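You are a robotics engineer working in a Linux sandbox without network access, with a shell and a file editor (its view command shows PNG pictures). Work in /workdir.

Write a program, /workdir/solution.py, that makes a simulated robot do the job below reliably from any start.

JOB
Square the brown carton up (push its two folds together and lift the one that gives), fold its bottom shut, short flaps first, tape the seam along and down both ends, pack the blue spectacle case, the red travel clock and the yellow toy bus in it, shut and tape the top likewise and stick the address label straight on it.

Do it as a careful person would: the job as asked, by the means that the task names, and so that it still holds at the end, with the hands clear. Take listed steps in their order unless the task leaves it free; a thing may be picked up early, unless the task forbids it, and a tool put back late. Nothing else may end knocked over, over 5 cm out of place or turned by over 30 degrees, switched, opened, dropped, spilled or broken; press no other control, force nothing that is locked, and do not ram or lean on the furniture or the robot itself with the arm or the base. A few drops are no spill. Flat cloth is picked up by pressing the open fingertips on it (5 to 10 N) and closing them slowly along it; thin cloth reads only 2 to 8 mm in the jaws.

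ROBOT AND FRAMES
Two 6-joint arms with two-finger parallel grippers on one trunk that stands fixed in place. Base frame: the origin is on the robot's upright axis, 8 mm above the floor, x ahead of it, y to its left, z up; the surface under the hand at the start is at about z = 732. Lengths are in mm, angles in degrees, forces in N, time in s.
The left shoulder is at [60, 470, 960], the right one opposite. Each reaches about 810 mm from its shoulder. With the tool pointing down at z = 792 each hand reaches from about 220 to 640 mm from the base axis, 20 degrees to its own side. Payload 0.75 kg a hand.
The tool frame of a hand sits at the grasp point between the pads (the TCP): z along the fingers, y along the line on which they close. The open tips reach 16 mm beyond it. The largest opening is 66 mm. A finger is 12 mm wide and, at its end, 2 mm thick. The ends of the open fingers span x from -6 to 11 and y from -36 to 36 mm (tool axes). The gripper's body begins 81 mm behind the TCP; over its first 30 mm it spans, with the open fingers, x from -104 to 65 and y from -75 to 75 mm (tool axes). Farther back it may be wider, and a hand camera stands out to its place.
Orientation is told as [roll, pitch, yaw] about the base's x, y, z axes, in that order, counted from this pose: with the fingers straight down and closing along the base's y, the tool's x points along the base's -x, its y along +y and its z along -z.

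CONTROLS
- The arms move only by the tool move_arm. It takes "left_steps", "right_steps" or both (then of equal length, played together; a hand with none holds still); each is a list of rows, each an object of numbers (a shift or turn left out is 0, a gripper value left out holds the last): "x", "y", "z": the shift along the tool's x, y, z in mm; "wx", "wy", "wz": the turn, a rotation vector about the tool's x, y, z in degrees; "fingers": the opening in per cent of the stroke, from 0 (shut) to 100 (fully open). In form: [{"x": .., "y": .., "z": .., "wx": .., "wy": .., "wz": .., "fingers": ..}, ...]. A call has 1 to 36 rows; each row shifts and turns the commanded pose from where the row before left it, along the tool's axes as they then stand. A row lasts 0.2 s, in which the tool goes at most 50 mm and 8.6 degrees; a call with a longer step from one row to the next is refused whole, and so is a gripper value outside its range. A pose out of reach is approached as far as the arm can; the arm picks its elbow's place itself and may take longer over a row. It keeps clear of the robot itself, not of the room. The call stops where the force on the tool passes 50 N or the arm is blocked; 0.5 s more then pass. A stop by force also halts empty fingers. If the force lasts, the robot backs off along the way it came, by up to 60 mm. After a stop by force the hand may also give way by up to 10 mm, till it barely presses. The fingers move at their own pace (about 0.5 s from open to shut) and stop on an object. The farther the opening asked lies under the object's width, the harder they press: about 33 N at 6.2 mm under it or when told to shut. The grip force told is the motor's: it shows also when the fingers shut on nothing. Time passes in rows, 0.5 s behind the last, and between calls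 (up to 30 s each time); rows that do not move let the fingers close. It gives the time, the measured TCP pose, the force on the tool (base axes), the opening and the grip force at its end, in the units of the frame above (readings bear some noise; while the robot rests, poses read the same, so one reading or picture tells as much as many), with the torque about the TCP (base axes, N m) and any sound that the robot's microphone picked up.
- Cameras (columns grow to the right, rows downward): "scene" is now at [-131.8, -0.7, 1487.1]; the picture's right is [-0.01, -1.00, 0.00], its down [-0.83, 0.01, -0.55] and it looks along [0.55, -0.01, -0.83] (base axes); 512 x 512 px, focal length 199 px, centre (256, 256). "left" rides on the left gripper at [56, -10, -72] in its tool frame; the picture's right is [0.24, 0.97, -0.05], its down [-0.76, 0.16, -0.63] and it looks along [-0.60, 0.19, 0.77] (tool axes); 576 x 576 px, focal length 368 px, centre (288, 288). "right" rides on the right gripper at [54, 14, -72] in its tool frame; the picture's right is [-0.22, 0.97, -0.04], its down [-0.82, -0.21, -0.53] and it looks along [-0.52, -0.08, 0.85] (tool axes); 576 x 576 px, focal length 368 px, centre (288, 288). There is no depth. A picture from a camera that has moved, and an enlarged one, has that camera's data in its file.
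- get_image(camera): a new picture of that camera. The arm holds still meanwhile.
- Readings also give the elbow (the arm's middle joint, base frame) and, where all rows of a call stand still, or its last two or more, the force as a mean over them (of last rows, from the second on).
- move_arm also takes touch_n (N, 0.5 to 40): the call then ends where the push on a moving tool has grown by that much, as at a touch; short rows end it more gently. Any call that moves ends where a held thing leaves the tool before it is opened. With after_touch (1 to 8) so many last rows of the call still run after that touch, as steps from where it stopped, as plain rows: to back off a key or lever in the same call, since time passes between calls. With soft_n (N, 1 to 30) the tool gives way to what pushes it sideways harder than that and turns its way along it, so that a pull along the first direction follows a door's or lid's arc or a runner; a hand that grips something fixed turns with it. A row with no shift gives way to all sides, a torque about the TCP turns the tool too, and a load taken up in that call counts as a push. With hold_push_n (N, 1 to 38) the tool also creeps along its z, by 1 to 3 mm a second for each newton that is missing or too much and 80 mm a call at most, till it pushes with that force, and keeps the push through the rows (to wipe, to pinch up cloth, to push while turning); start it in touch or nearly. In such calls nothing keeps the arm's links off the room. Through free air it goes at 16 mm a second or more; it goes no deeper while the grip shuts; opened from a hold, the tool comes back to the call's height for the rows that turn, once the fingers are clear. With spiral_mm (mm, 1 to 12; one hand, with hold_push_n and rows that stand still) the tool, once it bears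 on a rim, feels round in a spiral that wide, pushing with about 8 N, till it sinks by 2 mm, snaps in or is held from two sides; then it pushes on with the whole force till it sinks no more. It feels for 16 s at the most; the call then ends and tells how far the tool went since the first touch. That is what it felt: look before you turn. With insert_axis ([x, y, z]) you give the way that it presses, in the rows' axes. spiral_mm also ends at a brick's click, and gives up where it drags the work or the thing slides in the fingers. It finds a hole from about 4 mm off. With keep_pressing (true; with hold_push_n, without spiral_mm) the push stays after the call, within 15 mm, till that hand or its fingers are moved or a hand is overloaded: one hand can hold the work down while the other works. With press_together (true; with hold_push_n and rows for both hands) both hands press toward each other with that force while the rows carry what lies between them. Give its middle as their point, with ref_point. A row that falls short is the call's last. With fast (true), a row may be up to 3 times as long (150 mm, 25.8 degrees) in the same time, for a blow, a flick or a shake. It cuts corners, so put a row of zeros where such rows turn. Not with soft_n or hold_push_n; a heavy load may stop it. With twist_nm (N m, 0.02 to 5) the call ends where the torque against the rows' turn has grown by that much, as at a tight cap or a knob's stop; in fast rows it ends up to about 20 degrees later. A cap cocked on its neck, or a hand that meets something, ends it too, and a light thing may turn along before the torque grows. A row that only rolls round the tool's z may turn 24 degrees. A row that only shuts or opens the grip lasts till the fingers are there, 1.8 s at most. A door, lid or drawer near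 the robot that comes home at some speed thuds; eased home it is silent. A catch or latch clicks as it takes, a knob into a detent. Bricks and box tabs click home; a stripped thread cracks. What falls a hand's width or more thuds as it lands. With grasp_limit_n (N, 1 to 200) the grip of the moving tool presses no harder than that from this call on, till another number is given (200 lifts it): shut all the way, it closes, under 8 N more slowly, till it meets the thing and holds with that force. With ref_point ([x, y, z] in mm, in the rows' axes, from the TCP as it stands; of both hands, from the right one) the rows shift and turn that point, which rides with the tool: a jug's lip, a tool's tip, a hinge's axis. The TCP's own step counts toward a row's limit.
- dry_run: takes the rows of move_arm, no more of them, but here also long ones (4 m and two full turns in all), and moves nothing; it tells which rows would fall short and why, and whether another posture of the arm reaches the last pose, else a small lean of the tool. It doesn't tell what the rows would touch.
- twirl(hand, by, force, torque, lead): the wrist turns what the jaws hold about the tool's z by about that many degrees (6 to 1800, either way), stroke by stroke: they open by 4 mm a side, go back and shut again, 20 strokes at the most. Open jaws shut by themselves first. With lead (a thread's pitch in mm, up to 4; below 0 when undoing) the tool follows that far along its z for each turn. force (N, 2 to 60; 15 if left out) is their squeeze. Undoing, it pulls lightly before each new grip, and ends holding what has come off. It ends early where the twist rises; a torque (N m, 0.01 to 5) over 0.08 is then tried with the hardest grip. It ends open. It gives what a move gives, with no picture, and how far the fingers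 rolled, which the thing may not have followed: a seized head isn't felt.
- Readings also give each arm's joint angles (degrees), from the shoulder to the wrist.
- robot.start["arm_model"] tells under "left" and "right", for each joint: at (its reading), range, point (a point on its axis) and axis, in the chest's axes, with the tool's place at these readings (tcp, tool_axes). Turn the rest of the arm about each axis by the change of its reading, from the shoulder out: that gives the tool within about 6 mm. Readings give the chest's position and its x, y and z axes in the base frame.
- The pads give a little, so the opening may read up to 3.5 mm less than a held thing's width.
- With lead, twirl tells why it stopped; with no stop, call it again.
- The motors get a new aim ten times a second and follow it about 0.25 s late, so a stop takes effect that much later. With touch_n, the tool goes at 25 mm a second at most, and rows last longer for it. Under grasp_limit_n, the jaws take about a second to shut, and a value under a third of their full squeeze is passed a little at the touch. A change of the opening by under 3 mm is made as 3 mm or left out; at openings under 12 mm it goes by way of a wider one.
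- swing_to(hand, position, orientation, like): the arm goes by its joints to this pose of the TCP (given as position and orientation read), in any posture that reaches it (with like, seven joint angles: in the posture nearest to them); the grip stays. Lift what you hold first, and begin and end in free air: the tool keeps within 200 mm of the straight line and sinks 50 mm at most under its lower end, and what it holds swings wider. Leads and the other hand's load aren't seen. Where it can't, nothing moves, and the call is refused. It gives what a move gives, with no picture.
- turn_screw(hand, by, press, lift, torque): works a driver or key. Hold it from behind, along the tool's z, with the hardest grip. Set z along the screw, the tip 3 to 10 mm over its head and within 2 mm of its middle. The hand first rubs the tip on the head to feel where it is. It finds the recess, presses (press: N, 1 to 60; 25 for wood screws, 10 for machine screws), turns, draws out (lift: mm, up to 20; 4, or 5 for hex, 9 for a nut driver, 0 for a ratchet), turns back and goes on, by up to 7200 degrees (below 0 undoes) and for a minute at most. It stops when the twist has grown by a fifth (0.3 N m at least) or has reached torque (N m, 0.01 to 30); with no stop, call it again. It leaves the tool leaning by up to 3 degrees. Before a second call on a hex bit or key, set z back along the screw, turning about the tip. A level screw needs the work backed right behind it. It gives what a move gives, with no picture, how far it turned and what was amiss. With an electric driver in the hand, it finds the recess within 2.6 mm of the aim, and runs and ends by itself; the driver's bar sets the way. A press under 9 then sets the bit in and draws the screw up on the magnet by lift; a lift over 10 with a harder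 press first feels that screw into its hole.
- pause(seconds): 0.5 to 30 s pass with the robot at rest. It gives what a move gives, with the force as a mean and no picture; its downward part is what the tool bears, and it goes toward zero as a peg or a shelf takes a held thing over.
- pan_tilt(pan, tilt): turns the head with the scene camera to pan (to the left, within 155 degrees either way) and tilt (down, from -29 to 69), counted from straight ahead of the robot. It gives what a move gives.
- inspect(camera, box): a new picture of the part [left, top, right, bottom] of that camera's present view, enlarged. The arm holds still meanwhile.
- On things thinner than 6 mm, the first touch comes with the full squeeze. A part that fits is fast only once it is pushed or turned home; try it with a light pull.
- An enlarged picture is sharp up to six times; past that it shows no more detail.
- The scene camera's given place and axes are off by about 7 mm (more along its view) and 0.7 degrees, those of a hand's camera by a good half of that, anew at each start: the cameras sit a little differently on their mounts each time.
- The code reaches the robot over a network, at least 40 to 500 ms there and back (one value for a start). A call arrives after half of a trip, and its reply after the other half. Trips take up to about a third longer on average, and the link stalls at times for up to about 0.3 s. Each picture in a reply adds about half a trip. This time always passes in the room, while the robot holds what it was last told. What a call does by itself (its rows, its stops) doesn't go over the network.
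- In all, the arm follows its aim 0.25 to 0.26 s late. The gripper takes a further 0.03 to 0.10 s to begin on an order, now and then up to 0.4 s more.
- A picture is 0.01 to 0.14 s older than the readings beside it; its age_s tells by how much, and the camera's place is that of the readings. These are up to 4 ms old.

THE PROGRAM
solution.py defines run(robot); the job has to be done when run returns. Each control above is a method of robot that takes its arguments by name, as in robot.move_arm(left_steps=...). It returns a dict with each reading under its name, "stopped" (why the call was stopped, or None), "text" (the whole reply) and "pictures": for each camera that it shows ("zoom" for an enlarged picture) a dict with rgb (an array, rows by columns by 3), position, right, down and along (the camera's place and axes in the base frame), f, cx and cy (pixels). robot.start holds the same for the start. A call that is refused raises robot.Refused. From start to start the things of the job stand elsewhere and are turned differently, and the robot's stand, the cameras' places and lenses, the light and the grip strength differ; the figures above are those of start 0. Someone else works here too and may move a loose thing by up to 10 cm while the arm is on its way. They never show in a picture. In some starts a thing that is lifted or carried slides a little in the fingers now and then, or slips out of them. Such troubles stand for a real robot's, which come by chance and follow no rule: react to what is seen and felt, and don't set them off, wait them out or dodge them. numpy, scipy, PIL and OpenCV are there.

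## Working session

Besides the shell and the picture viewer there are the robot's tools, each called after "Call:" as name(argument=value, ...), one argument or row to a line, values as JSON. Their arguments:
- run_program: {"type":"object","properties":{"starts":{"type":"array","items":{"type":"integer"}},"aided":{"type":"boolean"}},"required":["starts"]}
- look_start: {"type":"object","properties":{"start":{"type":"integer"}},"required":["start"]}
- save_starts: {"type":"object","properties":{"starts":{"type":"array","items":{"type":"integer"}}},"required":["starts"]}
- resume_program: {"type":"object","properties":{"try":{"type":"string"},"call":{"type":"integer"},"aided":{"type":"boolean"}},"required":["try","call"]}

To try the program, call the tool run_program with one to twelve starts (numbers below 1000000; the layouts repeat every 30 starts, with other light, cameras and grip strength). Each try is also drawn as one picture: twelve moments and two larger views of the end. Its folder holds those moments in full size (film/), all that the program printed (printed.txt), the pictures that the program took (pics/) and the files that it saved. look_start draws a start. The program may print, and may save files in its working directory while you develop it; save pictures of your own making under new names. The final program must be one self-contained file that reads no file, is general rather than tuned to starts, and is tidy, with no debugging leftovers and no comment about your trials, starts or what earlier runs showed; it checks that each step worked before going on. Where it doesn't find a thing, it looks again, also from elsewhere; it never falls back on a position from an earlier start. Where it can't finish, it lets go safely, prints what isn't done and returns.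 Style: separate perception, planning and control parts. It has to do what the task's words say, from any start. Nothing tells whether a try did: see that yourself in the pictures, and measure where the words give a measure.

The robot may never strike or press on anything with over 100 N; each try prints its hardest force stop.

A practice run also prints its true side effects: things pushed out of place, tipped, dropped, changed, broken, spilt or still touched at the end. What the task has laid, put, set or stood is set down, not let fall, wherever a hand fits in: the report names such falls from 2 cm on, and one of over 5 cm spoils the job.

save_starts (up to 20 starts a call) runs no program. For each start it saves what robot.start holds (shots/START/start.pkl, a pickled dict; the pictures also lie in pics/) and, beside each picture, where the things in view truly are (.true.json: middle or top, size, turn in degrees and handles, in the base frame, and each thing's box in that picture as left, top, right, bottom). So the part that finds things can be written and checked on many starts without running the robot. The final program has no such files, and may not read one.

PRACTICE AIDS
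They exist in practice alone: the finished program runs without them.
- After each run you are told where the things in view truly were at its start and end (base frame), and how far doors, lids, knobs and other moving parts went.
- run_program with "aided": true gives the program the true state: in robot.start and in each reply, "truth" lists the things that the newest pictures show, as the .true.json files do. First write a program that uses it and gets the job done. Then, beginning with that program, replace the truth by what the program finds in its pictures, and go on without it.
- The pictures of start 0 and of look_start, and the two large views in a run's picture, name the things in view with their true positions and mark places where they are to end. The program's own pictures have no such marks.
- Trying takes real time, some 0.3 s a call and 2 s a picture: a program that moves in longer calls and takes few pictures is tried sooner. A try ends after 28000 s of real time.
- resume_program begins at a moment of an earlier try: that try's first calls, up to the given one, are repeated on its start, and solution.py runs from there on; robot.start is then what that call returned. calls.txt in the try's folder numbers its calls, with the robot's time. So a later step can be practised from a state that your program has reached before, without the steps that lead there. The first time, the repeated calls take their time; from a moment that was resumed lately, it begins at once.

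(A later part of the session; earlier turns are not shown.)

```bash
cd /workdir && grep -l "robot's body" runs/*/log.txt | tr '\n' ' '; echo; grep -h "out of reach" runs/0[789]*/log.txt | sed 's/^#[0-9]* //' | cut -c1-200 | sort | uniq -c | sort -rn | head -20; cat dev/cp.py dev/lib.py | head -70; ls runs/094_start1 | head -40
```

```text
runs/069_start1/log.txt runs/094_start1/log.txt 
      4 !! move_arm  ["left hand out of reach, approached as far as the arm can: row 1 (row 1: the arm can't take that pose from this posture; short by 0.0 mm and 3.0 degrees)"]
      1 PRINT FAILED tape_bottom #233 Trouble('the tape gun is out of reach')
      1 PRINT FAILED square_up #99 Trouble('the flat carton is out of reach')
      1 <run_path>.Trouble: the tape gun is out of reach
      1 <run_path>.Trouble: the flat carton is out of reach
      1 !! move_arm  ["left hand out of reach, approached as far as the arm can: row 1 (row 1: the arm would meet the robot's body; short by 8.0 mm and 1.0 degrees)"]
      1 !! move_arm  ["left hand out of reach, approached as far as the arm can: row 1 (row 1: the arm can't take that pose from this posture; short by 0.0 mm and 4.0 degrees)"]
      1     raise Trouble('the tape gun is out of reach')
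      1     raise Trouble('the flat carton is out of reach')
import sys; sys.path.insert(0,'/workdir/dev')
import lib
from lib import *
class _U(pickle.Unpickler):
    def persistent_load(s,k): return None if k=='robot' else getattr(lib,k)
def load_job(run,name):
    n,d=_U(open(glob.glob(f'/workdir/runs/{run}/cp_{name}.pkl')[0],'rb')).load(); j=Job.__new__(Job); j.__dict__.update(d); return j
"""exec the src modules into the importing namespace"""
import glob, sys, pickle, json, os
_src=''.join(open(f).read() for f in sorted(glob.glob('/workdir/src/[a-y]_*.py')))
open('/workdir/tmp/_all.py','w').write(_src)
exec(compile(_src,'/workdir/tmp/_all.py','exec'))
from PIL import Image
np.set_printoptions(precision=2,suppress=True,linewidth=200)
def R_from_rpy(rpy): return Rotation.from_euler('xyz', rpy, degrees=True).as_matrix() @ TOOL_DOWN
def six(q7): return np.array(q7, float)[[0, 1, 3, 4, 5, 6]]
def f1(v): return np.round(np.asarray(v, float), 1).tolist()
def montage(ims,cols,path='/workdir/tmp/m.png'):
    h=max(i.shape[0] for i in ims); w=max(i.shape[1] for i in ims); rows=-(-len(ims)//cols)
    m=np.zeros((rows*h,cols*w,3),np.uint8)
    for k,i in enumerate(ims):
        if i.ndim==2: i=np.dstack([i]*3)
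        m[k//cols*h:k//cols*h+i.shape[0],k%cols*w:k%cols*w+i.shape[1]]=i
    Image.fromarray(m).save(path)
def load_pic(path,errors=None):
    d=pickle.load(open(path[:-4]+'.pkl','rb')); p=Picture(np.array(Image.open(path[:-4]+'.png')),Pose(*d['cam']),d['f'],d['c'])
    if errors is not None: p=p.corrected(errors)
    p.hidden=np.zeros(p.rgb.shape[:2],bool) if d['hidden'] is None else np.unpackbits(d['hidden']).reshape(p.rgb.shape[:2])>0; p.d=d
    return p
def f0(v): return np.round(np.asarray(v, float)).astype(int).tolist()
def crop(p,c,half,n=400,im=None):
    u=p.project(c); h=half*p.scale(vec(*c)); M=np.array([[n/2/h,0,n/2-u[0]*n/2/h],[0,n/2/h,n/2-u[1]*n/2/h]]); return cv2.warpAffine(p.rgb if im is None else im,M,(n,n),flags=cv2.INTER_CUBIC)
def layout(s):
    from maps import tr
    T=tr(s%30)
    for f in glob.glob(f'/workdir/runs/047_start{s%30}/p00[6-9]*.pkl'): T.update(pickle.load(open(f,'rb'))['truth'])
    return T
def errors47(s): return np.array(eval([l for l in open(f'/workdir/runs/047_start{s}/log.txt') if l.startswith('[')][-1]))
def draw(im,p,lines,col=(0,255,0),k=1):
    for a,b in zip(p.project(lines.points-lines.along*.3),p.project(lines.points+lines.along*.3)): cv2.line(im,tuple(np.round(((a+.5)*k-.5)*8).astype(int)),tuple(np.round(((b+.5)*k-.5)*8).astype(int)),col,1,cv2.LINE_AA,3)
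calls.txt
cp_237.pkl
cp_241.pkl
cp_252.pkl
cp_256.pkl
cp_269.pkl
cp_273.pkl
cp_290.pkl
cp_turn_over.pkl
film
film.png
log.txt
p238.fit
p238_look_at_carton.pkl
p238_look_at_carton.png
p242.fit
p242_look_at_carton.pkl
p242_look_at_carton.png
p253.fit
p253_look_at_carton.pkl
p253_look_at_carton.png
p257.fit
p257_look_at_carton.pkl
p257_look_at_carton.png
p270.fit
p270_look_at_carton.pkl
p270_look_at_carton.png
p274.fit
p274_look_at_carton.pkl
p274_look_at_carton.png
p291.fit
p291_look_at_carton.pkl
p291_look_at_carton.png
pics
printed.txt
solution.py
```

```bash
cd /workdir && cat src/g_scene.py src/i_plan_steps.py
```

```text
# ======================================================================================
# Perception: the whole scene
# ======================================================================================

ITEMS = (CASE, BUS, CLOCK)
# The parts of the tape's way: their x and their z in the carton's rim frame.
SEAM, LEFT_END, RIGHT_END = (steps(96, 6), [BOARD]), ([-END], range(-50, -3)), ([END], range(-46, -3))


def tape_contrast(picture, carton, xs, zs):
    """How far the tape's yellow stands out from the board at each point of a part of its way."""
    pixels = picture.project(carton.rim.at(grid(xs, zs, (-46, -10, 10, 46))[:, (0, 2, 1)]))
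    across = sample(Colours(picture, carton.middle).yellowness, pixels).reshape(-1, 4)
    return across[:, 1:3].max(1) - across[:, ::3].min(1)


def shows_tape(picture, carton, part):
    contrast = tape_contrast(picture, carton, *part)
    log('tape', f0(100 * np.percentile(contrast, (0, 50, 100))))
    return np.median(contrast) > 0.15 and contrast.min() > max(0.08, (0.25 if part is SEAM else 0.4) * np.median(contrast))


class Scene:
    """Where everything was last seen. `view(point, reach)` takes a picture."""

    def __init__(self, calibration, view):
        self.calibration, self.view = calibration, view
        self.things, self.carton = {}, None
        self.taken = set()

    @property
    def table(self):
        return self.calibration.table

    @property
    def feeder(self):
        return Box(self.things[LABEL].pose, vec(-36, -60, 0), vec(86, 60, FEEDER_HEIGHT))

    @property
    def overhang(self):
        """The label's free end, and the room that it may droop into."""
        return Box(self.things[LABEL].pose, vec(-58, -38, 48), vec(0, 38, FEEDER_HEIGHT))

    def solids(self, kind):
        return self.things[kind].solids() + ([self.feeder.corners()] if kind is LABEL else [])

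    def edge_distance(self, points):
        """How far inside the table's edges each point lies."""
        return (TABLE.high - np.abs(self.things[TABLE].pose.local(points)))[..., :2].min(-1)

    def places(self, middle, reach, step):
        places = area(vec(*middle[:2], self.table), reach, reach, step)
        return places[self.edge_distance(places) > 10]

    def fixtures(self):
        """Boxes round all that has to stay where it is, but for the gun."""
        leaflet = self.things[LEAFLET].pose
        board = Box(leaflet @ Pose(np.zeros(3), rot_y(30)), vec(-3, -213, -80), vec(150, 213, 304))
        return [board, self.feeder, self.overhang, ROBOT_PLATE, *ARM_BASES]

    def boxes(self, but=()):
        loose = self.lying(kind for kind in (GUN, *ITEMS) if kind not in but)
        return self.fixtures() + [box for thing in loose for box in thing.boxes()]

    def imagined(self, carton=None, without=None):
        """The scene with the carton elsewhere, or without an item."""
        scene = copy.copy(self)
        scene.carton, scene.taken = carton or self.carton, self.taken | {without}
        return scene

    def lying(self, kinds):
        """Those of some things that are known to lie on the table."""
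        return [self.things[kind] for kind in kinds if kind in self.things and kind not in self.taken]

    def top(self, lowered=0.0):
        return Box(upright(0, 0, self.table - lowered, 0), vec(-2e3, -2e3, -500), vec(2e3, 2e3, 0))

    def survey(self):
        """Find what is on the table; gives the name of the first thing that is missing, but for the items."""
        def find(finder, kind, places):
            thing = self._masked(finder, kind).find(kind, places)
            self.things.update({kind: thing} if thing else {})
            return thing

        self.things, self.carton, ahead = {}, None, vec(480, -170, self.table)
        whole = Finder(self.view(ahead, 860), ahead)
        whole.edges.ignore(grown(whole.picture.hidden, 8))
        for kind, offset, reach in ((LEAFLET, (160, -130, 0), (200, 380)), (TABLE, (80, -10, 0), (170, 320))):
            if not find(whole, kind, area(ahead + offset, *reach, 8)):
                return kind.name
        left, right = (Finder(self.view(point, reach), point) for point, reach in
                       zip(self.things[TABLE].pose.at([(-130, 330, 0), (-130, -200, 0)]), (400, 460)))
        for finder, kind in ((left, LABEL), (left, CASE), (left, CLOCK), (left, BUS), (right, GUN)):
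            if not find(finder, kind, self.places(finder.near, 440, 6)) and kind not in ITEMS:
                return kind.name
        edges = self._masked(right, Carton).edges
        edges.ignore_grain()
        self.carton = match_carton(edges, Carton.flat(upright(*right.near + (-30, 250, 0), -90)), 280, 60, 0, 0)
        return None if edges.quality(self.carton.lines(edges.picture))[0] > 0.17 else 'carton'

    def _masked(self, finder, sought):
        """A finder that is blind to the things other than the one sought."""
        others = set(self.things) - self.taken - {TABLE, sought}
        finder.ignore([solid for other in others for solid in self.solids(other)])
        finder.ignore(self.carton.solids() if self.carton else [])
        return finder

    def is_gone(self, kind):
        """Whether a thing's outline is missing where the hand leaves it in view."""
        thing = self.things[kind]
        finder = self._masked(Finder(self.view(thing.middle, 130 + 0.4 * thing.size[0]), thing.middle), kind)
        quality, length = finder.edges.quality(thing.lines(finder.picture))
        log('there', round(quality, 2), round(length))
        return length > 40 and quality < 0.18

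    def find_in(self, picture, kind, near, reach):
        """Find a thing in a picture, within some mm of a point."""
        finder, places = self._masked(Finder(picture, near), kind), self.places(near, reach, 5)
        found = [finder.find(each, places) for each in (GUNS if kind is GUN else [kind])]
        log('fits', [each and round(each.score, 2) for each in found])
        thing = max(filter(None, found), key=lambda each: each.score, default=None)
        if thing:
            old, alike = self.things.get(kind, thing), {CLOCK: 90, CASE: 180, BUS: 180}.get(kind, 360)
            yaw = old.pose.yaw + wrap(thing.pose.yaw - old.pose.yaw, alike)
            self.things[kind] = thing = thing._replace(pose=upright(*thing.pose.p, yaw))
        log('found', kind.name, thing and (f0(thing.middle), round(thing.pose.yaw), round(thing.score, 2)))
        return thing

    def suppose_under(self, kind, point):
        """Take a thing to have fallen from a point."""
        if kind in self.things:
            thing = self.things[kind]
            self.things[kind] = thing._replace(pose=thing.pose.shifted((point - thing.middle) * (1, 1, 0)))

    def look_for(self, kind):
        """Find a thing again: near where it was, else farther off and then in a closer picture."""
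        def look(reach):
            old = self.things[kind]
            return self.find_in(self.view(old.middle, reach + 0.4 * old.size[0]), kind, old.middle, reach)

        was, found = self.things[kind], look(130)
        if found and norm(found.middle - was.middle) < 90:
            return found
        return (look(320) or found) and (look(60) or self.things[kind])

    def look_at_gun(self, guess):
        """The pose of the gun in the hand, where it can turn about the jaws and slide between them."""
        def build(v):
            turned = guess @ Pose(GUN_GRIP + v[:3], from_rotvec(v[3:])) @ upright(*-GUN_GRIP, 0)
            return Thing(GUN.face, turned, np.ones(3), 0)

        def judge(v, level):
            return finder.score(build(v), level) - ((v / (90, 20, 60, 20, 400, 60)) ** 2).sum()

        middle = guess.at((200, 0, 30))
        finder = Finder(self.view(middle, 230), middle)
        starts = [(judge(v, 0), *v) for v in grid(steps(10, 10), [0], steps(6, 6), [0], steps(48, 3), steps(6, 6))]
        values, score = max((climb(judge, start, (4, 3, 4, 3, 3, 2)) for start in distinct(starts, 3, 8)),
                            key=lambda fit: fit[1])
        log('gun', f1(values), round(score, 2))
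        return build(values).pose if score > 0.6 else None

    def _paper(self, picture, near):
        """The mask of what shows of the leaflet, whose drawings of cartons are not to be taken for the real one."""
        scale, leaflet = picture.scale(near), picture.cover(self.things[LEAFLET].solids())
        return grown(grown(leaflet & (Colours(picture, near).pale > 0.7), 40 * scale), -46 * scale)

    def look_at_carton(self, guess, shear=10, bend=0, shapes=()):
        """Find the carton near a guess, else farther from it; of several possible shapes, the one that fits best.

        A shut carton shows few edges. They will do if it is just where it is expected, or if its tape shows."""
        for reach, turn in ((119, 32), (252, 64)):
            picture = self.view(guess.middle, 160 + reach)
            edges = Edges(picture, guess.middle)
            edges.ignore(self._paper(picture, guess.middle))
            edges.ignore_grain()
            shape = max((match_carton(edges, each, reach, turn, shear, 0) for each in shapes), default=guess,
                        key=lambda fit: edges.total(fit.lines(picture).counted_once(picture), 1))
            carton = match_carton(edges, shape, reach, turn, shear, 0 if shape.shut else bend)
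            quality, length = edges.quality(carton.lines(picture))
            expected = np.all(np.less(carton.base.gap(guess.base), (12, 6)))
            possible = Blocks(self.fixtures()).gaps(carton.outline()).min() > -20
            known = carton.shut and (expected or np.median(tape_contrast(picture, carton, *SEAM)) > 0.15)
            if possible and quality > (0.05 if known else 0.17) and length > 450:
                self.carton = carton
                return carton
        return None

    def seam_is_taped(self):
        """Whether there is tape along the seam and down the left end."""
        picture = self.view(self.carton.middle, 180)
        return all(shows_tape(picture, self.carton, part) for part in (SEAM, LEFT_END))

    def is_packed(self, kind):
        """Whether an item's colour shows inside the open carton."""
        picture = self.view(self.carton.middle, 180)
        colours = Colours(picture, self.carton.middle)
        pixels = picture.project(self.carton.base.at(grid(steps(100, 3), steps(66, 3), (50,))))
        yellowness = sample(colours.yellowness, pixels)
        shown = {CASE: sample(colours.blue, pixels) > 0.3, CLOCK: sample(colours.red, pixels) > 0.9,
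                 BUS: yellowness > np.median(yellowness) + 0.45}
        log('packed', [int(v.sum()) for v in shown.values()])
        return shown[kind].sum() > 40

    def look_at_label(self, guess):
        """The label's pose on the carton's top, or None. It is told by the part that no fingers hold up."""
        flat_part = Kind(LABEL.name, [grid((-15, LABEL_LENGTH / 2), (-LABEL_WIDTH / 2, LABEL_WIDTH / 2), (0,))],
                         {'pale': grid((-5, 20, 50), (-32, 32), (0,))}, guess.yaw + steps(40, 8), 0.7)
        label = Finder(self.view(guess.p, 180), guess.p).find(flat_part, area(guess.at((21, 0, 0)), 45, 45, 5))
        log('label', label and (f1(guess.local(label.pose.p)), round(label.pose.yaw - guess.yaw, 1), round(label.score, 2)))
        return label and label.pose


# ======================================================================================
# Planning: where the hands go in each step
# ======================================================================================

PARKED = {'left': tip_pose((250, 440, 1030), tool_axes(0, 10)),
          'right': tip_pose((270, -530, 1110), tool_axes(-15, 30))}
# Fingertips (x, y, z, facing, lean, roll) of the left and the right hand as they are shown to the camera.
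SHOWN = [((400, 120, 880, 120, 20, 120), (360, -180, 880, 90, 20, 130)),
         ((330, 90, 880, 180, 20, 170), (320, -370, 880, 90, 20, 140)),
         ((300, -80, 880, -90, 40, -130), (300, -480, 880, 60, 40, 130)),
         ((250, 50, 1000, -150, 60, -170), (320, -200, 1000, 120, 20, 150)),
         ((390, 140, 880, -120, 40, -150), (250, -80, 1000, 90, 60, 140)),
         ((240, 190, 1000, -90, 20, -130), (350, -90, 880, 90, 40, 130)),
         ((300, 250, 880, -90, 40, -140), (260, -130, 1000, -120, 20, -120)),
         ((300, -60, 880, -90, 40, -130), (310, -510, 880, -120, 0, -70))]


def choose_place(scene, options, slacks):
    """The first good place for the carton, and the items that have to be put aside for it.

    slacks(place, boxes) yields what has to hold. The first option is where the carton is, for which less will do."""
    def best(places, but):
        slack = least(functools.partial(slacks, boxes=scene.boxes(but)))
        return best_of(places, lambda place: slack(place) / (0.35 if place is options[0] else 0.8))

    free = best(options, ITEMS)
    if not free:
        return free
    as_it_is = best(options, ())
    if as_it_is.slack < min(free.slack, 0.8):
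        in_the_way = [thing for thing in scene.lying(ITEMS)
                      if best([free.option], set(ITEMS) - {thing.kind}).slack < min(free.slack, 1)]
        if not as_it_is or all(plan_aside(scene, thing) or not plan_item_grasp(scene, thing) for thing in in_the_way):
            return free._replace(option=(free.option, [thing.kind for thing in in_the_way]))
    return as_it_is._replace(option=(as_it_is.option, []))


def from_above(pose):
    return [pose.shifted(65 * UP), pose.shifted(30 * UP), pose]


def plan_touch(scene, side, near):
    """A pose with the shut fingers on a free spot of the table."""
    places = scene.places(near, 200, 25)
    places = places[scene.edge_distance(places) > 50]
    room = Room(side, scene.boxes() + [scene.carton.box], 0)
    return room.choose(([tip_pose(place, tool_axes(-45 * SIDES[side], 5))]
                        for place in sorted(places, key=lambda place: norm(place[:2] - near))), 35)


def plan_peek(scene, side, spot):
    """A pose from which a hand's camera sees a spot on the table that is hidden from the head's."""
    room = Room(side, scene.boxes() + [scene.carton.box, scene.top(-60)])
    axes = (tool_axes(-SIDES[side] * facing, lean) for facing, lean in around((105, 135, 75, 45), (-10, 5, -25)))
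    return room.choose(([Pose(spot - each @ IN_SIGHT, each)] for each in axes), 30)


class FoldGrip(namedtuple('FoldGrip', 'side lean roll rise', defaults=[0.0])):
    """The upper edges of the fingertips, set into one of the lying carton's two folds or a little higher."""

    def edge(self, tool):
        return tool.at((8.2 if self.roll else -1.7, 0, TIP[2]))

    def pose(self, carton, back=0.0, up=0.0):
        """The tool's pose at the fold, or back and up from it; never lower than with the fingertips on the table."""
        sign = SIDES[self.side]
        spot = carton.tube.at(-sign * (LENGTH * EX + WIDTH * carton.across) / 2) + carton.base.R @ (-sign * back, 0, up)
        spot[2] = max(spot[2], carton.base.p[2] + 10 * sin(self.lean)) + self.rise
        axes = tool_axes(carton.base.yaw + 90 - 90 * sign, self.lean, self.roll)
        return Pose(spot - self.edge(Pose(np.zeros(3), axes)), axes)


FOLD_GRIPS = {'left': [FoldGrip('left', lean, 0) for lean in (27, 25, 30)],
              'right': [FoldGrip('right', 20, 180), FoldGrip('right', 28, 0), FoldGrip('right', 15, 180)]}
FOLD_WIDTHS = {'left': 14, 'right': 44}
BACKSTOP = FoldGrip('left', 40, 0, 6)
HALF_OPEN, PAST_SQUARE, OVERBENT = 60.0, 91.0, 135.0


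def plan_opening(carton, boxes):
    """How each hand takes its fold of the lying carton."""
    shapes = [carton._replace(corner=corner) for corner in (carton.corner, 35, HALF_OPEN)]
    grips, slack = {}, 1.0
    for side, options in FOLD_GRIPS.items():
        room = Room(side, boxes, FOLD_WIDTHS[side])
        choice = best_of(options, lambda grip: room.slack([grip.pose(carton, 10), *map(grip.pose, shapes)]))
        if not choice:
            return choice
        grips[side], slack = choice.option, min(slack, choice.slack)
    return Choice(grips, min(slack, Blocks([ROBOT_PLATE]).gaps(shapes[1].outline()).min() / 20 - 0.4))


@functools.lru_cache(maxsize=None)
def sites(table):
    """Places for the standing carton within reach of both hands, the best first."""
    near = around(either_way(75, 15), either_way(80, 20), either_way(15, 5))
    far = around(either_way(80, 20), (0, -110, 110, -140, 150, 190, 230), (0, -15, -30, -45))
    return [upright(395 + x, y - 90, table, yaw - 44) for x, y, yaw in near + far]


def plan_lift_by_flap(carton, site, boxes):
    """Poses in which the right hand nears the carton's upper or back flap, pinches it, lifts it and stands it on a site."""
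    def way(turn, tilt, roll):
        def pinch(shape, tilt=0):
            hinge = shape.hinge(BACK)
            return tip_pose(hinge.at((0, -2 - tilt / 4, 26)), hinge.R @ rot_x(tilt) @ tool_axes(0, 0, roll) @ rot_y(turn))

        grasp, down = pinch(carton, tilt), pinch(carton._replace(base=site, lying=False))
        return [grasp.shifted(carton.tube.R @ (0, 0, 60)), grasp, pinch(carton, min(tilt, 10)).shifted(lift * UP),
                down.shifted(36 * UP), down]

    tilts, lift = ((25, 35), 130) if carton.lying else ((0,), 36)
    return Room('right', boxes, 50).choose(way(*values) for values in around(either_way(45, 15), tilts, (0, 180)))


def plan_bending_place(scene, carton, right, boxes):
    """The carton moved to where there is room to bend it past square and to pick it up."""
    rooms = {side: Room(side, boxes, FOLD_WIDTHS[side]) for side in SIDES}
    site = upright(385, -125, scene.table, -42)

    def slacks(moved):
        shapes = [moved._replace(corner=corner) for corner in (HALF_OPEN, PAST_SQUARE, OVERBENT)]
        yield rooms['left'].slack([BACKSTOP.pose(moved)])
        yield scene.edge_distance(moved.middle) / 50 - 1.2
        yield rooms['left'].blocks.gaps(np.vstack([shape.outline() for shape in shapes])).min() / 12
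        yield rooms['right'].slack([right.pose(shape) for shape in shapes])
        yield plan_lift_by_flap(shapes[1], site, boxes).slack

    return best_of((carton._replace(base=carton.base @ upright(x, y, 0, turn)) for x, y, turn in
                    around((0, 30, 60, 90), either_way(25, 25), either_way(12, 12))), least(slacks))


def plan_flat_place(scene):
    """Where the flat carton can be opened, as near as may be to where it lies."""
    carton, start = scene.carton, dragged_at(scene.carton)
    points = start.local(carton.outline())

    def slacks(moved, boxes):
        blocks = Blocks(boxes)
        yield Kinematics('left').margin(Kinematics('left').inverse(FOLD_GRIPS['left'][-1].pose(moved))) / 12
        yield scene.edge_distance(moved.base.at([(0, 0, 0), (LENGTH + WIDTH, 0, 0)])).min() / 40 - 1.5
        needed = np.minimum(blocks.gaps(start.at(points)) - 3, 7)
        yield all((blocks.gaps(start.toward(dragged_at(moved), share).at(points)) >= needed - brushing).all()
                  for share, brushing in ((1, 0), (0.5, 10), (0.75, 10), (0.25, 10)))
        opening = plan_opening(moved, boxes)
        yield opening.slack - 0.1
        yield plan_bending_place(scene, moved, opening.option['right'], boxes).slack

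    options = [carton._replace(base=upright(x, y, scene.table, yaw))
               for x, y, yaw in grid(range(300, 460, 20), range(-180, 130, 20), range(-110, -45, 5))]
    options.sort(key=lambda moved: np.dot(start.gap(dragged_at(moved)), (1, 3)))
    return choose_place(scene, [carton] + options, slacks)


DRAG_PUSH = 10.0


def dragged_at(carton, side='right'):
    return carton.base @ upright(30 if side == 'left' else LENGTH - 15, 0, 10 if side == 'left' else 13, 0)


def plan_drag(side, start, end, boxes):
    """Poses for a hand that comes down on something, slides it from frame to frame under its fingertips and rises."""
    radial = heading((start.p + end.p) / 2 - Kinematics(side).shoulder)
    spots = [start.p + 30 * UP, *np.linspace(start.p, end.p, 4), end.p + 25 * UP]
    return Room(side, boxes, 0).choose([tip_pose(spot, tool_axes(radial - SIDES[side] * turn, lean, roll)) for spot in spots]
                                       for lean, turn, roll in around((20, 30, 10, 40, 50), (30, 0, -30), (0, 60, -60)))


def item_grasp(thing, lean, cant=0.0):
    """The tool's pose, in an item's frame, that takes it across its width."""
    axes = rot_x(cant) @ tool_axes(0, lean)
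    height = max({CASE: 12.0, BUS: 20.0, CLOCK: 6.0}[thing.kind], 3 + 35 * abs(sin(cant)) + 5 * abs(sin(lean)))
    return tip_pose(height * UP + 9 * axes[:, 2] * (1, 1, 0), axes)


def room_for_item(scene, thing):
    return Room('left', scene.boxes(but=[thing.kind]) + [scene.carton.box, scene.top(12)])


def is_under_label(scene, thing):
    return scene.overhang.distance(thing.outline() + 60 * UP).min() < 2


def plan_item_grasp(scene, thing):
    """Any grasp, in the item's frame, with which the left hand can pick it up."""
    if is_under_label(scene, thing):
        return Choice(None, 0.0)
    room = room_for_item(scene, thing)
    grasps = (thing.pose.inverse() @ alike.pose @ item_grasp(thing, *tilt)
              for tilt in around(either_way(40, 10), either_way(10, 10)) for alike in thing.turns())
    return best_of(grasps, lambda grasp: room.slack(from_above(thing.pose @ grasp), 6))


def resting_slacks(scene, thing, gap):
    """What has to hold for a thing to lie on the table, apart from the rest and in view."""
    blocks, points = Blocks(scene.boxes(but=[thing.key]) + [scene.carton.box]), thing.outline()
    yield scene.edge_distance(points).min() / 30 - 0.5
    yield blocks.gaps(points).min() / gap - 0.6
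    yield blocks.hide(EYE, points).mean() < 0.2


def plan_aside(scene, thing):
    """A grasp for the left hand, and a free place for the item well away from the work."""
    grasp = plan_item_grasp(scene, thing)
    if not grasp:
        return grasp
    room = room_for_item(scene, thing)

    def slacks(moved):
        yield from resting_slacks(scene, moved, 25)
        yield room.slack(from_above(moved.pose @ grasp.option))
        yield max(room.slack(from_above(alike.pose @ item_grasp(thing, 25))) for alike in moved.turns())

    places = sorted(scene.places((380, 300), 200, 25), key=lambda place: norm(place[:2] - (360, 330)))
    moved = best_of((thing._replace(pose=upright(*place, thing.pose.yaw + turn))
                     for place in places for turn in either_way(75, 25)), least(slacks))
    return moved and Choice((grasp.option, moved.option.pose), min(grasp.slack, moved.slack))


def plan_pull(scene, thing, side='left', graspable=None):
    """Where a thing that cannot be picked up is to be slid, and a hand's poses for that."""
    boxes, part = scene.boxes(but=[thing.key]) + [scene.carton.box], thing.boxes()[0]
    blocks, points = Blocks(boxes), thing.outline()
    top = part.pose @ upright(*(part.low + part.high)[:2] / 2, part.high[2], 0)
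    needed = np.minimum(blocks.gaps(points) - 2, 10)

    def slacks(shift):
        yield from resting_slacks(scene, thing._replace(pose=thing.pose.shifted(shift)), 15)
        yield all((blocks.gaps(points + share * shift) >= needed).all() for share in (0.2, 0.4, 0.6, 0.8))
        yield plan_drag(side, top, top.shifted(shift), boxes).slack
        short = thing._replace(pose=thing.pose.shifted(shift - 12 * unit(shift)))
        yield graspable(short) if graspable else plan_item_grasp(scene, short).slack

    shift = best_of((rot_z(way) @ EX * far for far in (60, 100, 140, 190) for way in range(0, 360, 20)), least(slacks))
    return shift and shift._replace(option=(thing._replace(pose=thing.pose.shifted(shift.option)),
                                            plan_drag(side, top, top.shifted(shift.option), boxes).option))
```

```bash
cd /workdir/dev && cat > ../tmp/t1.py <<'E'
from cp import *
j=load_job('094_start1',256)
c=j.scene.carton
site=c._replace(base=upright(350,-130,j.scene.table,-44),lying=False)
p=plan_carrying(c,site,j.scene.boxes()); print(p.slack)
h=p.option[0]; a=j.arms['left']
for off in (18,0):
    g=h.goal('left',off=off); q=a.inverse(g.pose)
    for nm,qq in (('true',q),('read',q-a.zeros)):
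        print(off,nm,f0(a.forward(qq).at(TIP)),f0(qq),[round(Room('left',[b],0).gaps(qq).min()) for b in (ROBOT_PLATE,*ARM_BASES)], a.margin(qq))
        r=Room('left',[ROBOT_PLATE],0); gs=r.gaps(qq); k=gs.argmin(); print('  ',k,len(r.hand), r.hand[k] if k<len(r.hand) else '')
print(h.axes['left'])
E
OMP_NUM_THREADS=1 PYTHONPATH=. python3 ../tmp/t1.py; grep -B2 -A1 "robot's body" ../runs/069_start1/log.txt | cut -c1-250
```

```text
  carton q=0.33 len=3632 [366, -284, 739] yaw -69.3 corner 79.2 [0, 0, 0, 0]
site [360, -185, -40]
#146 !! move_arm  ["right hand out of reach, approached as far as the arm can: row 25 (row 25: the arm would meet the robot's body; short by 4.0 mm and 0.0 degrees)"]
#147 REFUSED swing_to it found no way there; nothing movedTraceback (most recent call last):
  File "/workdir/dev/../tmp/t1.py", line 1, in <module>
    from cp import *
  File "/workdir/dev/cp.py", line 2, in <module>
    import lib
  File "/workdir/dev/lib.py", line 5, in <module>
    exec(compile(_src,'/workdir/tmp/_all.py','exec'))
    ~~~~^^^^^^^^^^^^^^^^^^^^^^^^^^^^^^^^^^^^^^^^^^^^^
  File "/workdir/tmp/_all.py", line 13, in <module>
    import cv2
ModuleNotFoundError: No module named 'cv2'
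```

```bash
cd /workdir/dev && cp ../tmp/t1.py t1.py && OMP_NUM_THREADS=1 python3 t1.py
```

```text
0.3927869750383479
18 true [223, -114, 806] [69, 41, 102, 146, 29, -158] [5, 209, 281] 17.285872931623658
   0 238 [-1.7  0.  16. ]
18 read [218, -109, 796] [70, 41, 102, 145, 26, -158] [-3, 208, 283] 16.56133642470553
   0 238 [-1.7  0.  16. ]
0 true [235, -127, 806] [68, 43, 98, 141, 28, -154] [5, 214, 278] 19.65521248321404
   0 238 [-1.7  0.  16. ]
0 read [231, -123, 796] [69, 43, 98, 140, 24, -154] [-3, 214, 280] 16.046872438278765
   0 238 [-1.7  0.  16. ]
[[-0.35  0.64  0.68]
 [ 0.29  0.77 -0.57]
 [-0.89  0.   -0.45]]
```

```bash
cd /workdir && bash dev/s.sh 094_start1 | head -16 | cut -c1-200;  bash dev/s.sh 095_start16 | head -12 | cut -c1-200; cat dev/sim.py | head -120
```

```text
## 094_start1
resumed at 236
#238 t=543 view [321,-200,860] -42 90
  carton q=0.40 len=1289 [316,-198,858] yaw -41.3 corner 87.2 [90,90,90,90]
site [289,-57,-44]
#242 t=565 view [321,-200,860] -42 90
  carton q=0.38 len=867 [315,-198,858] yaw -41.3 corner 87.2 [90,90,90,90]
#243 squeeze L [230,-101,845] sf[3,0,-1] F[0,0,1] w0 R [427,-274,843] sf[0,1,0] F[1,-1,1] w0
#244 squeeze L [244,-114,843] sf[2,1,0] F[-1,4,1] w0 R [414,-261,844] sf[-1,0,-1] F[3,-1,-2] w0
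#245 squeeze L [244,-113,843] sf[2,0,1] F[-8,8,0] w0 R [414,-261,846] sf[0,0,-2] F[7,-5,-1] w0
#246 squeeze L [268,-108,981] sf[-22,-5,-9] F[0,0,-1] w0 R [401,-247,972] sf[13,-14,0] F[0,0,-1] w0
#247 squeeze L [288,-54,980] sf[-12,-3,-7] F[1,-3,0] w0 R [422,-197,973] sf[14,-15,0] F[-2,-2,0] w0
#248 squeeze L [290,-55,882] sf[-14,-1,-6] F[0,0,1] w0 R [427,-193,887] sf[9,-19,-10] F[1,-1,7] w0
#249 squeeze L [282,-54,881] sf[-6,-2,-1] F[0,-2,-1] w0 R [434,-204,887] sf[3,-8,-8] F[1,4,3] w0
#250 squeeze L [264,-42,914] sf[-1,-2,-2] F[0,0,-2] w0 R [450,-225,912] sf[0,0,0] F[0,0,-1] w0
#253 t=598 view [342,-181,884] -47 180
## 095_start16
resumed at 275
#277 t=733 view  [345,-147,857] -43 90
  carton q=0.41 len=1303 [341,-142,856] yaw -43.6 corner 86.2 [90,90,90,90]
site [471,-163,136]
#280 t=752 view [345,-147,857] -43 90
  carton q=0.42 len=1189 [341,-142,856] yaw -43.6 corner 86.2 [90,90,90,90]
#281 squeeze L [337,35,843] sf[1,1,0] F[1,1,2] w0 R [525,-141,842] sf[1,-1,0] F[0,0,2] w0
#282 squeeze L [351,25,841] sf[0,-1,1] F[-2,3,1] w0 R [514,-132,845] sf[-1,1,-3] F[6,1,-1] w0
#283 squeeze L [351,23,842] sf[0,1,0] F[-8,8,1] w0 R [514,-133,846] sf[-1,3,-4] F[9,-7,-2] w0
#284 squeeze L [354,22,974] sf[-3,1,-3] F[-7,7,-1] w0 R [514,-135,974] sf[-2,5,-3] F[8,-7,-3] w0
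#285 squeeze L [324,-11,974] sf[1,3,-3] F[-7,9,0] w0 R [487,-167,973] sf[-1,4,-2] F[11,-4,-1] w0
"""kinematic dry run on the true layouts: sim.py STEPS STARTS [-v]"""
import sys,time,traceback,types; sys.path.insert(0,'/workdir/dev')
import lib
from lib import *
DB=pickle.load(open('/workdir/dev/db.pkl','rb')); V='-v' in sys.argv
SAID=[]
lib.log=print if V else (lambda *a:SAID.append(' '.join(map(str,a))) if a[0] in os.environ.get('SAY','').split() else None); lib.truth_line=lambda T:''; lib.print=lib.log
Kinematics.lead=lambda s,*a:np.zeros(6)
class Fake:
    class Refused(Exception): pass
    def __init__(s,st):
        s.start=pickle.load(open(f'/workdir/shots/{st}/start.pkl','rb')); s.fresh={}; s.rows=0; s.notes=[]; s.z=DB[st]['z']
        s.q={h:six(s.start[h+'_joint angles']) for h in SIDES}; s.p={h:Kinematics(h).forward(s.q[h]) for h in SIDES}; s.w=dict.fromkeys(SIDES,66.); s.start=s.rep()
    def rep(s):
        r=dict(s.start); r['pictures']=dict.fromkeys(('zoom','scene'),s.start['pictures']['scene']); r['stopped']=None; r['text']='heard: rip\nheard: snap'
        for h in SIDES:
            p=Kinematics(h).forward(s.q[h]); p=p.shifted(UP*max(0,s.z-p.at(TIP)[2]))
            r[h+'_position']=list(p.p); r[h+'_orientation']=list(Rotation.from_matrix(p.R@TOOL_DOWN).as_euler('xyz',degrees=True)); r[h+'_joint angles']=np.insert(s.q[h],2,0); r[h+'_gripper_width']=s.w[h]
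        return r
    def where(s): return '>'.join(f.name for f in traceback.extract_stack() if '_all' in f.filename and f.name not in ('move','attempts'))
    def put(s,h,p,near,jump):
        K=Kinematics(h); q=K.inverse(p,near); s.p[h]=p
        if K.margin(q)<-3: s.notes.append(f'REACH {h} {s.where()}'); lib.log('reach',f0(q))
        elif jump and np.abs(q-s.q[h]).max()>35: s.notes.append(f'JUMP {h} {s.where()}')
        s.q[h]=q
    def swing_to(s,hand,position,orientation,like): s.put(hand,Pose(vec(*position),R_from_rpy(orientation)),six(like),False); return s.rep()
    def move_arm(s,**k):
        n=max(len(k.get(h+'_steps',[])) for h in SIDES); s.rows+=n+4
        for i in range(n):
            hs=[h for h in SIDES if h+'_steps' in k]
            for h in hs:
                r=k[h+'_steps'][i]; s.put(h,s.p[h]@Pose(vec(*[r.get(a,0) for a in 'xyz']),from_rotvec([r.get('w'+a,0) for a in 'xyz'])),s.q[h],True)
                if 'fingers' in r: s.w[h]=r['fingers']*.66
            if s.job.scene.things and i%2==(n-1)%2:
                for h in hs:
                    o=Kinematics(OTHER[h]); qo=s.q[OTHER[h]]; g=Room(h,s.job.scene.fixtures()+hand_boxes(o.forward(qo))[:4]+o.links(qo),s.w[h]).gaps(s.q[h])
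                    if g.min()<2 and not (g.argmin()==2 and 'take_label' in s.where()): s.notes.append(f"HIT {h} {'leaflet feeder label plate baseL baseR rail motor bracket camera upper fore'.split()[g.argmin()]} {s.where()}")
        return s.rep()
    def inspect(s,**k): return {'pictures':s.rep()['pictures']}
    get_image=inspect
    def __getattr__(s,n): return lambda **k:s.rep()
lib._move=Rig.move
for a in sys.argv[3:]:
    if a.endswith('.py'): exec(open(a).read(),vars(lib))
def make(st):
    job=Job(Fake(st)); job.rig.robot.job=job; d=DB[st]; sc=job.scene; z=d['z']
    def survey():
        for n,v in d.items():
            if n.isupper(): k=getattr(lib,n); sc.things[k]=Thing(k,upright(v[0],v[1],z,v[2]),vec(v[3],v[3],v[4]),0)
        sc.carton=Carton.flat(upright(*d['carton'][:2],z,d['carton'][2]))
    def look(guess,**k): sc.carton=guess; return guess
    sc.survey=survey; sc.look_for=lambda k,*a,**kw:sc.things[k]; sc.look_at_carton=look
    c=job.rig.calibration; c.table=z; c.see_fingers=lambda *a:True; c.solve=lambda:None
    job.rig.turn_head(0,0); survey()
    exec(open('/workdir/dev/stubs.py').read(),{**vars(lib),'job':job,'sc':sc,'lib':lib})
    return job
def one(st):
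    SAID.clear(); job=make(st); t=time.time(); names=sys.argv[1].split(','); out=''
    if ':' in names[0]:
        N=[n for n,_ in Job.STEPS]; lo,hi=names[0].split(':'); names=N[N.index(lo) if lo else 0:N.index(hi)+1 if hi else None]
    if names[0]!='get_ready': [job.rig.swing(h,PARKED[h]) for h in SIDES]
    for n in names:
        try: (getattr(job,n) if hasattr(job,n) else lambda:getattr(lib,n)(job))(); lib.log('==',n,f0(job.scene.carton.base.p[:2]),round(job.scene.carton.base.yaw))
        except Trouble as e: out=f'TROUBLE {e} @'+'>'.join(f.name for f in traceback.extract_tb(e.__traceback__)[1:] if f.name!='attempts'); break
    c=job.scene.carton.base
    return f'{st} {time.time()-t:.0f}s sim{job.rig.robot.rows*.2:.0f} {f0([*c.p[:2],c.yaw])} {" ".join(SAID)} {out} '+'; '.join(dict.fromkeys(job.rig.robot.notes))
if __name__=='__main__':
    import multiprocessing as mp
    S=range(30) if sys.argv[2]=='all' else eval(sys.argv[2]+',')
    for r in (map(one,S) if V else mp.Pool(2).imap(one,S)): print(r,flush=True)
```

```bash
cd /workdir && cat build.py && cat > tmp/x_flip.py <<'E'
_sq=Folding.squeeze
def _sq2(s,holds,force=0.0,step=14,off=0.0):
    a=s.arms['left']
    if force and len(holds)==1 and holds[0].goal('left').pose.at(TIP)[2]-a.tip[2]>40:
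        d=holds[0].goal('left').pose.at(TIP)[2]-a.aim.at(TIP)[2]
        for h in np.arange(-d+15,0,15):
            _sq(s,[holds[0].raised(h)],force,step,off); s.rig.raw_view(holds[0].frame.p+(h-40)*UP,200)
    _sq(s,holds,force,step,off)
Folding.squeeze=_sq2
def quarter(job):
    carton = job.look_over(job.scene.carton, shapes=job.scene.carton.tumbled())
    job.bring_to_site([shape for base in sites(job.scene.table) for shape in carton._replace(base=base).tumbled() if shape.lying], site_slacks)
E
python3 build.py quarter 091_start1 tape_bottom tmp/x_flip.py
```

```text
"""build.py final | build.py step,step,... [RUN CHECKPOINT] [extra.py]"""
import sys,glob,zlib,base64,re
a=sys.argv[1:]; extra=''.join(open(x).read() for x in a if x.endswith('.py')); a=[x for x in a if not x.endswith('.py')]
s=''.join(open(f).read() for f in sorted(glob.glob('/workdir/src/[a-y]_*.py')))
if a[0]!='final':
    st=[]
    for g,cp in zip(a[1::2],a[2::2]):
        for d in sorted(glob.glob(f'/workdir/runs/{g}')):
            st.append(base64.b64encode(zlib.compress(open(f'{d}/cp_{cp}.pkl','rb').read())).decode())
            print(d,re.findall(f'== {cp} done (#\\d+)',open(d+'/log.txt').read()))
    s+=open('/workdir/src/z_dev.py').read()+extra+f'\nSTATE={st!r}\n'
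    if ':' in a[0]:
        lo,hi=a[0].split(':'); s+=f'_N=[n for n,_ in Job.STEPS]\nDEV_STEPS=_N[_N.index({lo!r}) if {lo!r} else 0:_N.index({hi!r})+1 if {hi!r} else None]\n'
    else: s+=f'DEV_STEPS={a[0].split(",")!r}\n'
open('/workdir/solution.py','w').write(s.rstrip()+'\n'); compile(s,'solution.py','exec')
/workdir/runs/091_start1 ['#236']
```

Call:
resume_program(
  try="091_start1",
  call=236,
  aided=true,
)

```text
start 1: the program ran to its end; ended at 613 s after 37 calls; force stops 0; side effects: none; picture: runs/096_start1/film.png
truly, at the start (base frame, mm): brown carton middle [354.0, -271.0, 740.0], turned -58.0 degrees; blue spectacle case middle [379.0, 180.0, 756.0], turned -50.0 degrees; brown carton inside top [316.0, -294.0, 812.0], turned -58.0 degrees; red travel clock middle [481.0, 92.0, 751.0], turned -58.0 degrees; yellow toy bus middle [360.0, -28.0, 757.0], turned -12.0 degrees; address label middle [475.0, -39.0, 814.0], turned -88.0 degrees; brown carton front bottom flap middle [281.0, -317.0, 740.0], turned to 0.0 degrees (shut 90.0, open 0.0); brown carton left bottom flap middle [265.0, -285.0, 747.0], turned to 0.0 degrees (shut 90.0, open 0.0); brown carton left wall middle [335.0, -241.0, 747.0], turned to 2.0 degrees (shut 90.0, open 0.0); brown carton back bottom flap middle [355.0, -435.0, 749.0], turned to 0.0 degrees (shut 90.0, open 0.0); label feeder middle [501.0, -38.0, 776.0], turned -88.0 degrees; brown carton back wall middle [428.0, -389.0, 749.0], turned to 178.0 degrees (shut 90.0, open 0.0); brown carton left top flap middle [405.0, -197.0, 747.0], turned to 0.0 degrees (shut 90.0, open 0.0); brown carton front top flap middle [427.0, -225.0, 740.0], turned to 0.0 degrees (shut 90.0, open 0.0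); brown carton back top flap middle [501.0, -344.0, 749.0], turned to 0.0 degrees (shut 90.0, open 0.0); red tape gun middle [395.0, -605.0, 767.0], turned 20.0 degrees
truly, at the end (base frame, mm): brown carton middle [328.0, -107.0, 884.0], turned -36.0 degrees; blue spectacle case middle [379.0, 180.0, 756.0], turned -50.0 degrees; red travel clock middle [481.0, 92.0, 751.0], turned -58.0 degrees; yellow toy bus middle [443.0, 276.0, 757.0], turned 15.0 degrees; address label middle [475.0, -39.0, 814.0], turned -88.0 degrees; red tape gun middle [395.0, -600.0, 767.0], turned 32.0 degrees; brown carton front top flap middle [278.0, -178.0, 883.0], turned to 1.5 degrees (shut 90.0, open 0.0); brown carton right top flap middle [370.0, -238.0, 812.0], turned to 0.0 degrees (shut 90.0, open 0.0)
truly, parts that move: brown carton front bottom flap turns from 90 (shut) to 0 (open) degrees: 0 at the start, 0 to 90.3 on the way, 90.2 at the end; brown carton left bottom flap turns from 90 (shut) to 0 (open) degrees: 0 at the start, 0 to 90.1 on the way, 90 at the end; brown carton left wall turns from 90 (shut) to 0 (open) degrees: 2 at the start, 2 to 87.8 on the way, 87.6 at the end; brown carton back bottom flap turns from 90 (shut) to 0 (open) degrees: 0 at the start, 0 to 90.3 on the way, 90.3 at the end; brown carton back wall turns from 90 (shut) to 0 (open) degrees: 178 at the start, 92.2 to 178 on the way, 92.4 at the end; brown carton left top flap turns from 90 (shut) to 0 (open) degrees: 0 at the start, 0 to 1.2 on the way, 1.2 at the end; brown carton front top flap turns from 90 (shut) to 0 (open) degrees: 0 at the start, 0 to 1.7 on the way, 1.5 at the end; brown carton back top flap turns from 90 (shut) to 0 (open) degrees: 0 at the start, 0 to 0.7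 on the way, 0.7 at the end
```

```bash
cd /workdir && bash dev/s.sh 096_start1 | cut -c1-200 | tail -26; python3 dev/mont.py 4 330 runs/096_start1/p*_raw.png
```

```text
#241 t=566 view [321,-200,860] -42 90
  carton q=0.38 len=880 [314,-197,858] yaw -41.2 corner 86.7 [90,90,90,90]
#242 squeeze L [230,-102,846] sf[3,1,-2] F[1,0,1] w0 R [424,-274,842] sf[3,1,1] F[0,0,0] w0
#243 squeeze L [245,-113,843] sf[2,0,0] F[0,4,0] w0 R [414,-262,844] sf[0,1,-1] F[2,0,-1] w0
#244 squeeze L [245,-114,844] sf[2,1,-1] F[-8,9,0] w0 R [414,-261,846] sf[-1,0,-2] F[9,-6,-2] w0
#245 squeeze L [245,-115,861] sf[1,2,-3] F[-8,8,-1] w0 R [413,-264,859] sf[1,3,-1] F[9,-6,-2] w0
#247 squeeze L [245,-115,879] sf[1,2,-5] F[-7,6,-2] w0 R [413,-264,873] sf[1,3,0] F[6,-6,-2] w0
#249 squeeze L [245,-115,894] sf[1,2,-5] F[-6,5,-2] w0 R [413,-264,887] sf[1,3,1] F[6,-6,-2] w0
#251 squeeze L [244,-115,906] sf[2,2,-3] F[-8,8,-3] w0 R [413,-264,904] sf[1,2,0] F[9,-8,-2] w0
#253 squeeze L [245,-114,922] sf[1,1,-3] F[-7,6,-2] w0 R [412,-264,919] sf[1,3,0] F[8,-6,-2] w0
#255 squeeze L [246,-114,936] sf[1,1,-2] F[-8,7,-2] w0 R [413,-264,934] sf[1,3,-1] F[9,-6,-2] w0
#257 squeeze L [246,-114,952] sf[1,1,-3] F[-7,6,-1] w0 R [412,-264,948] sf[1,3,0] F[8,-6,-1] w0
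#259 squeeze L [245,-113,966] sf[1,1,-2] F[-7,6,-2] w0 R [412,-264,964] sf[2,3,0] F[8,-7,-3] w0
#261 squeeze L [245,-114,975] sf[1,1,-2] F[-7,7,-2] w0 R [412,-264,972] sf[1,3,0] F[8,-6,-2] w0
#262 squeeze L [289,-54,979] sf[-13,-1,-6] F[-1,-4,-1] w0 R [419,-195,974] sf[17,-17,-2] F[-3,-1,0] w0
#263 squeeze L [290,-56,889] sf[-15,0,-12] F[-2,2,6] w0 R [421,-194,878] sf[15,-17,-1] F[1,1,0] w0
#264 squeeze L [290,-56,889] sf[-15,0,-17] F[-3,4,10] w0 R [421,-194,873] sf[15,-18,-1] F[0,0,0] w0
#265 squeeze L [291,-56,889] sf[-15,0,-22] F[-5,6,13] w0 R [420,-194,869] sf[16,-17,-3] F[0,0,0] w0
#266 squeeze L [291,-58,889] sf[-16,2,-27] F[-6,9,17] w0 R [420,-194,864] sf[16,-17,-2] F[0,0,0] w0
#267 squeeze L [292,-58,888] sf[-16,2,-32] F[-7,12,20] w0 R [420,-194,858] sf[16,-17,-2] F[1,1,2] w0
#268 squeeze L [292,-59,889] sf[-16,3,-37] F[-8,14,22] w0 R [420,-195,854] sf[16,-17,-2] F[0,0,2] w0
#269 squeeze L [292,-59,889] sf[-16,3,-34] F[2,-1,12] w0 R [431,-207,856] sf[5,-4,-2] F[1,0,-2] w0
#270 squeeze L [261,-43,912] sf[2,0,-1] F[-1,1,-1] w0 R [449,-225,912] sf[0,1,-1] F[0,0,-2] w0
#273 t=613 view  [328,-107,884] -36 180
  carton q=0.28 len=2597 [320,-106,739] yaw -35.1 corner 89 [-1,-7,1,0]
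== quarter done #273 t=613
```

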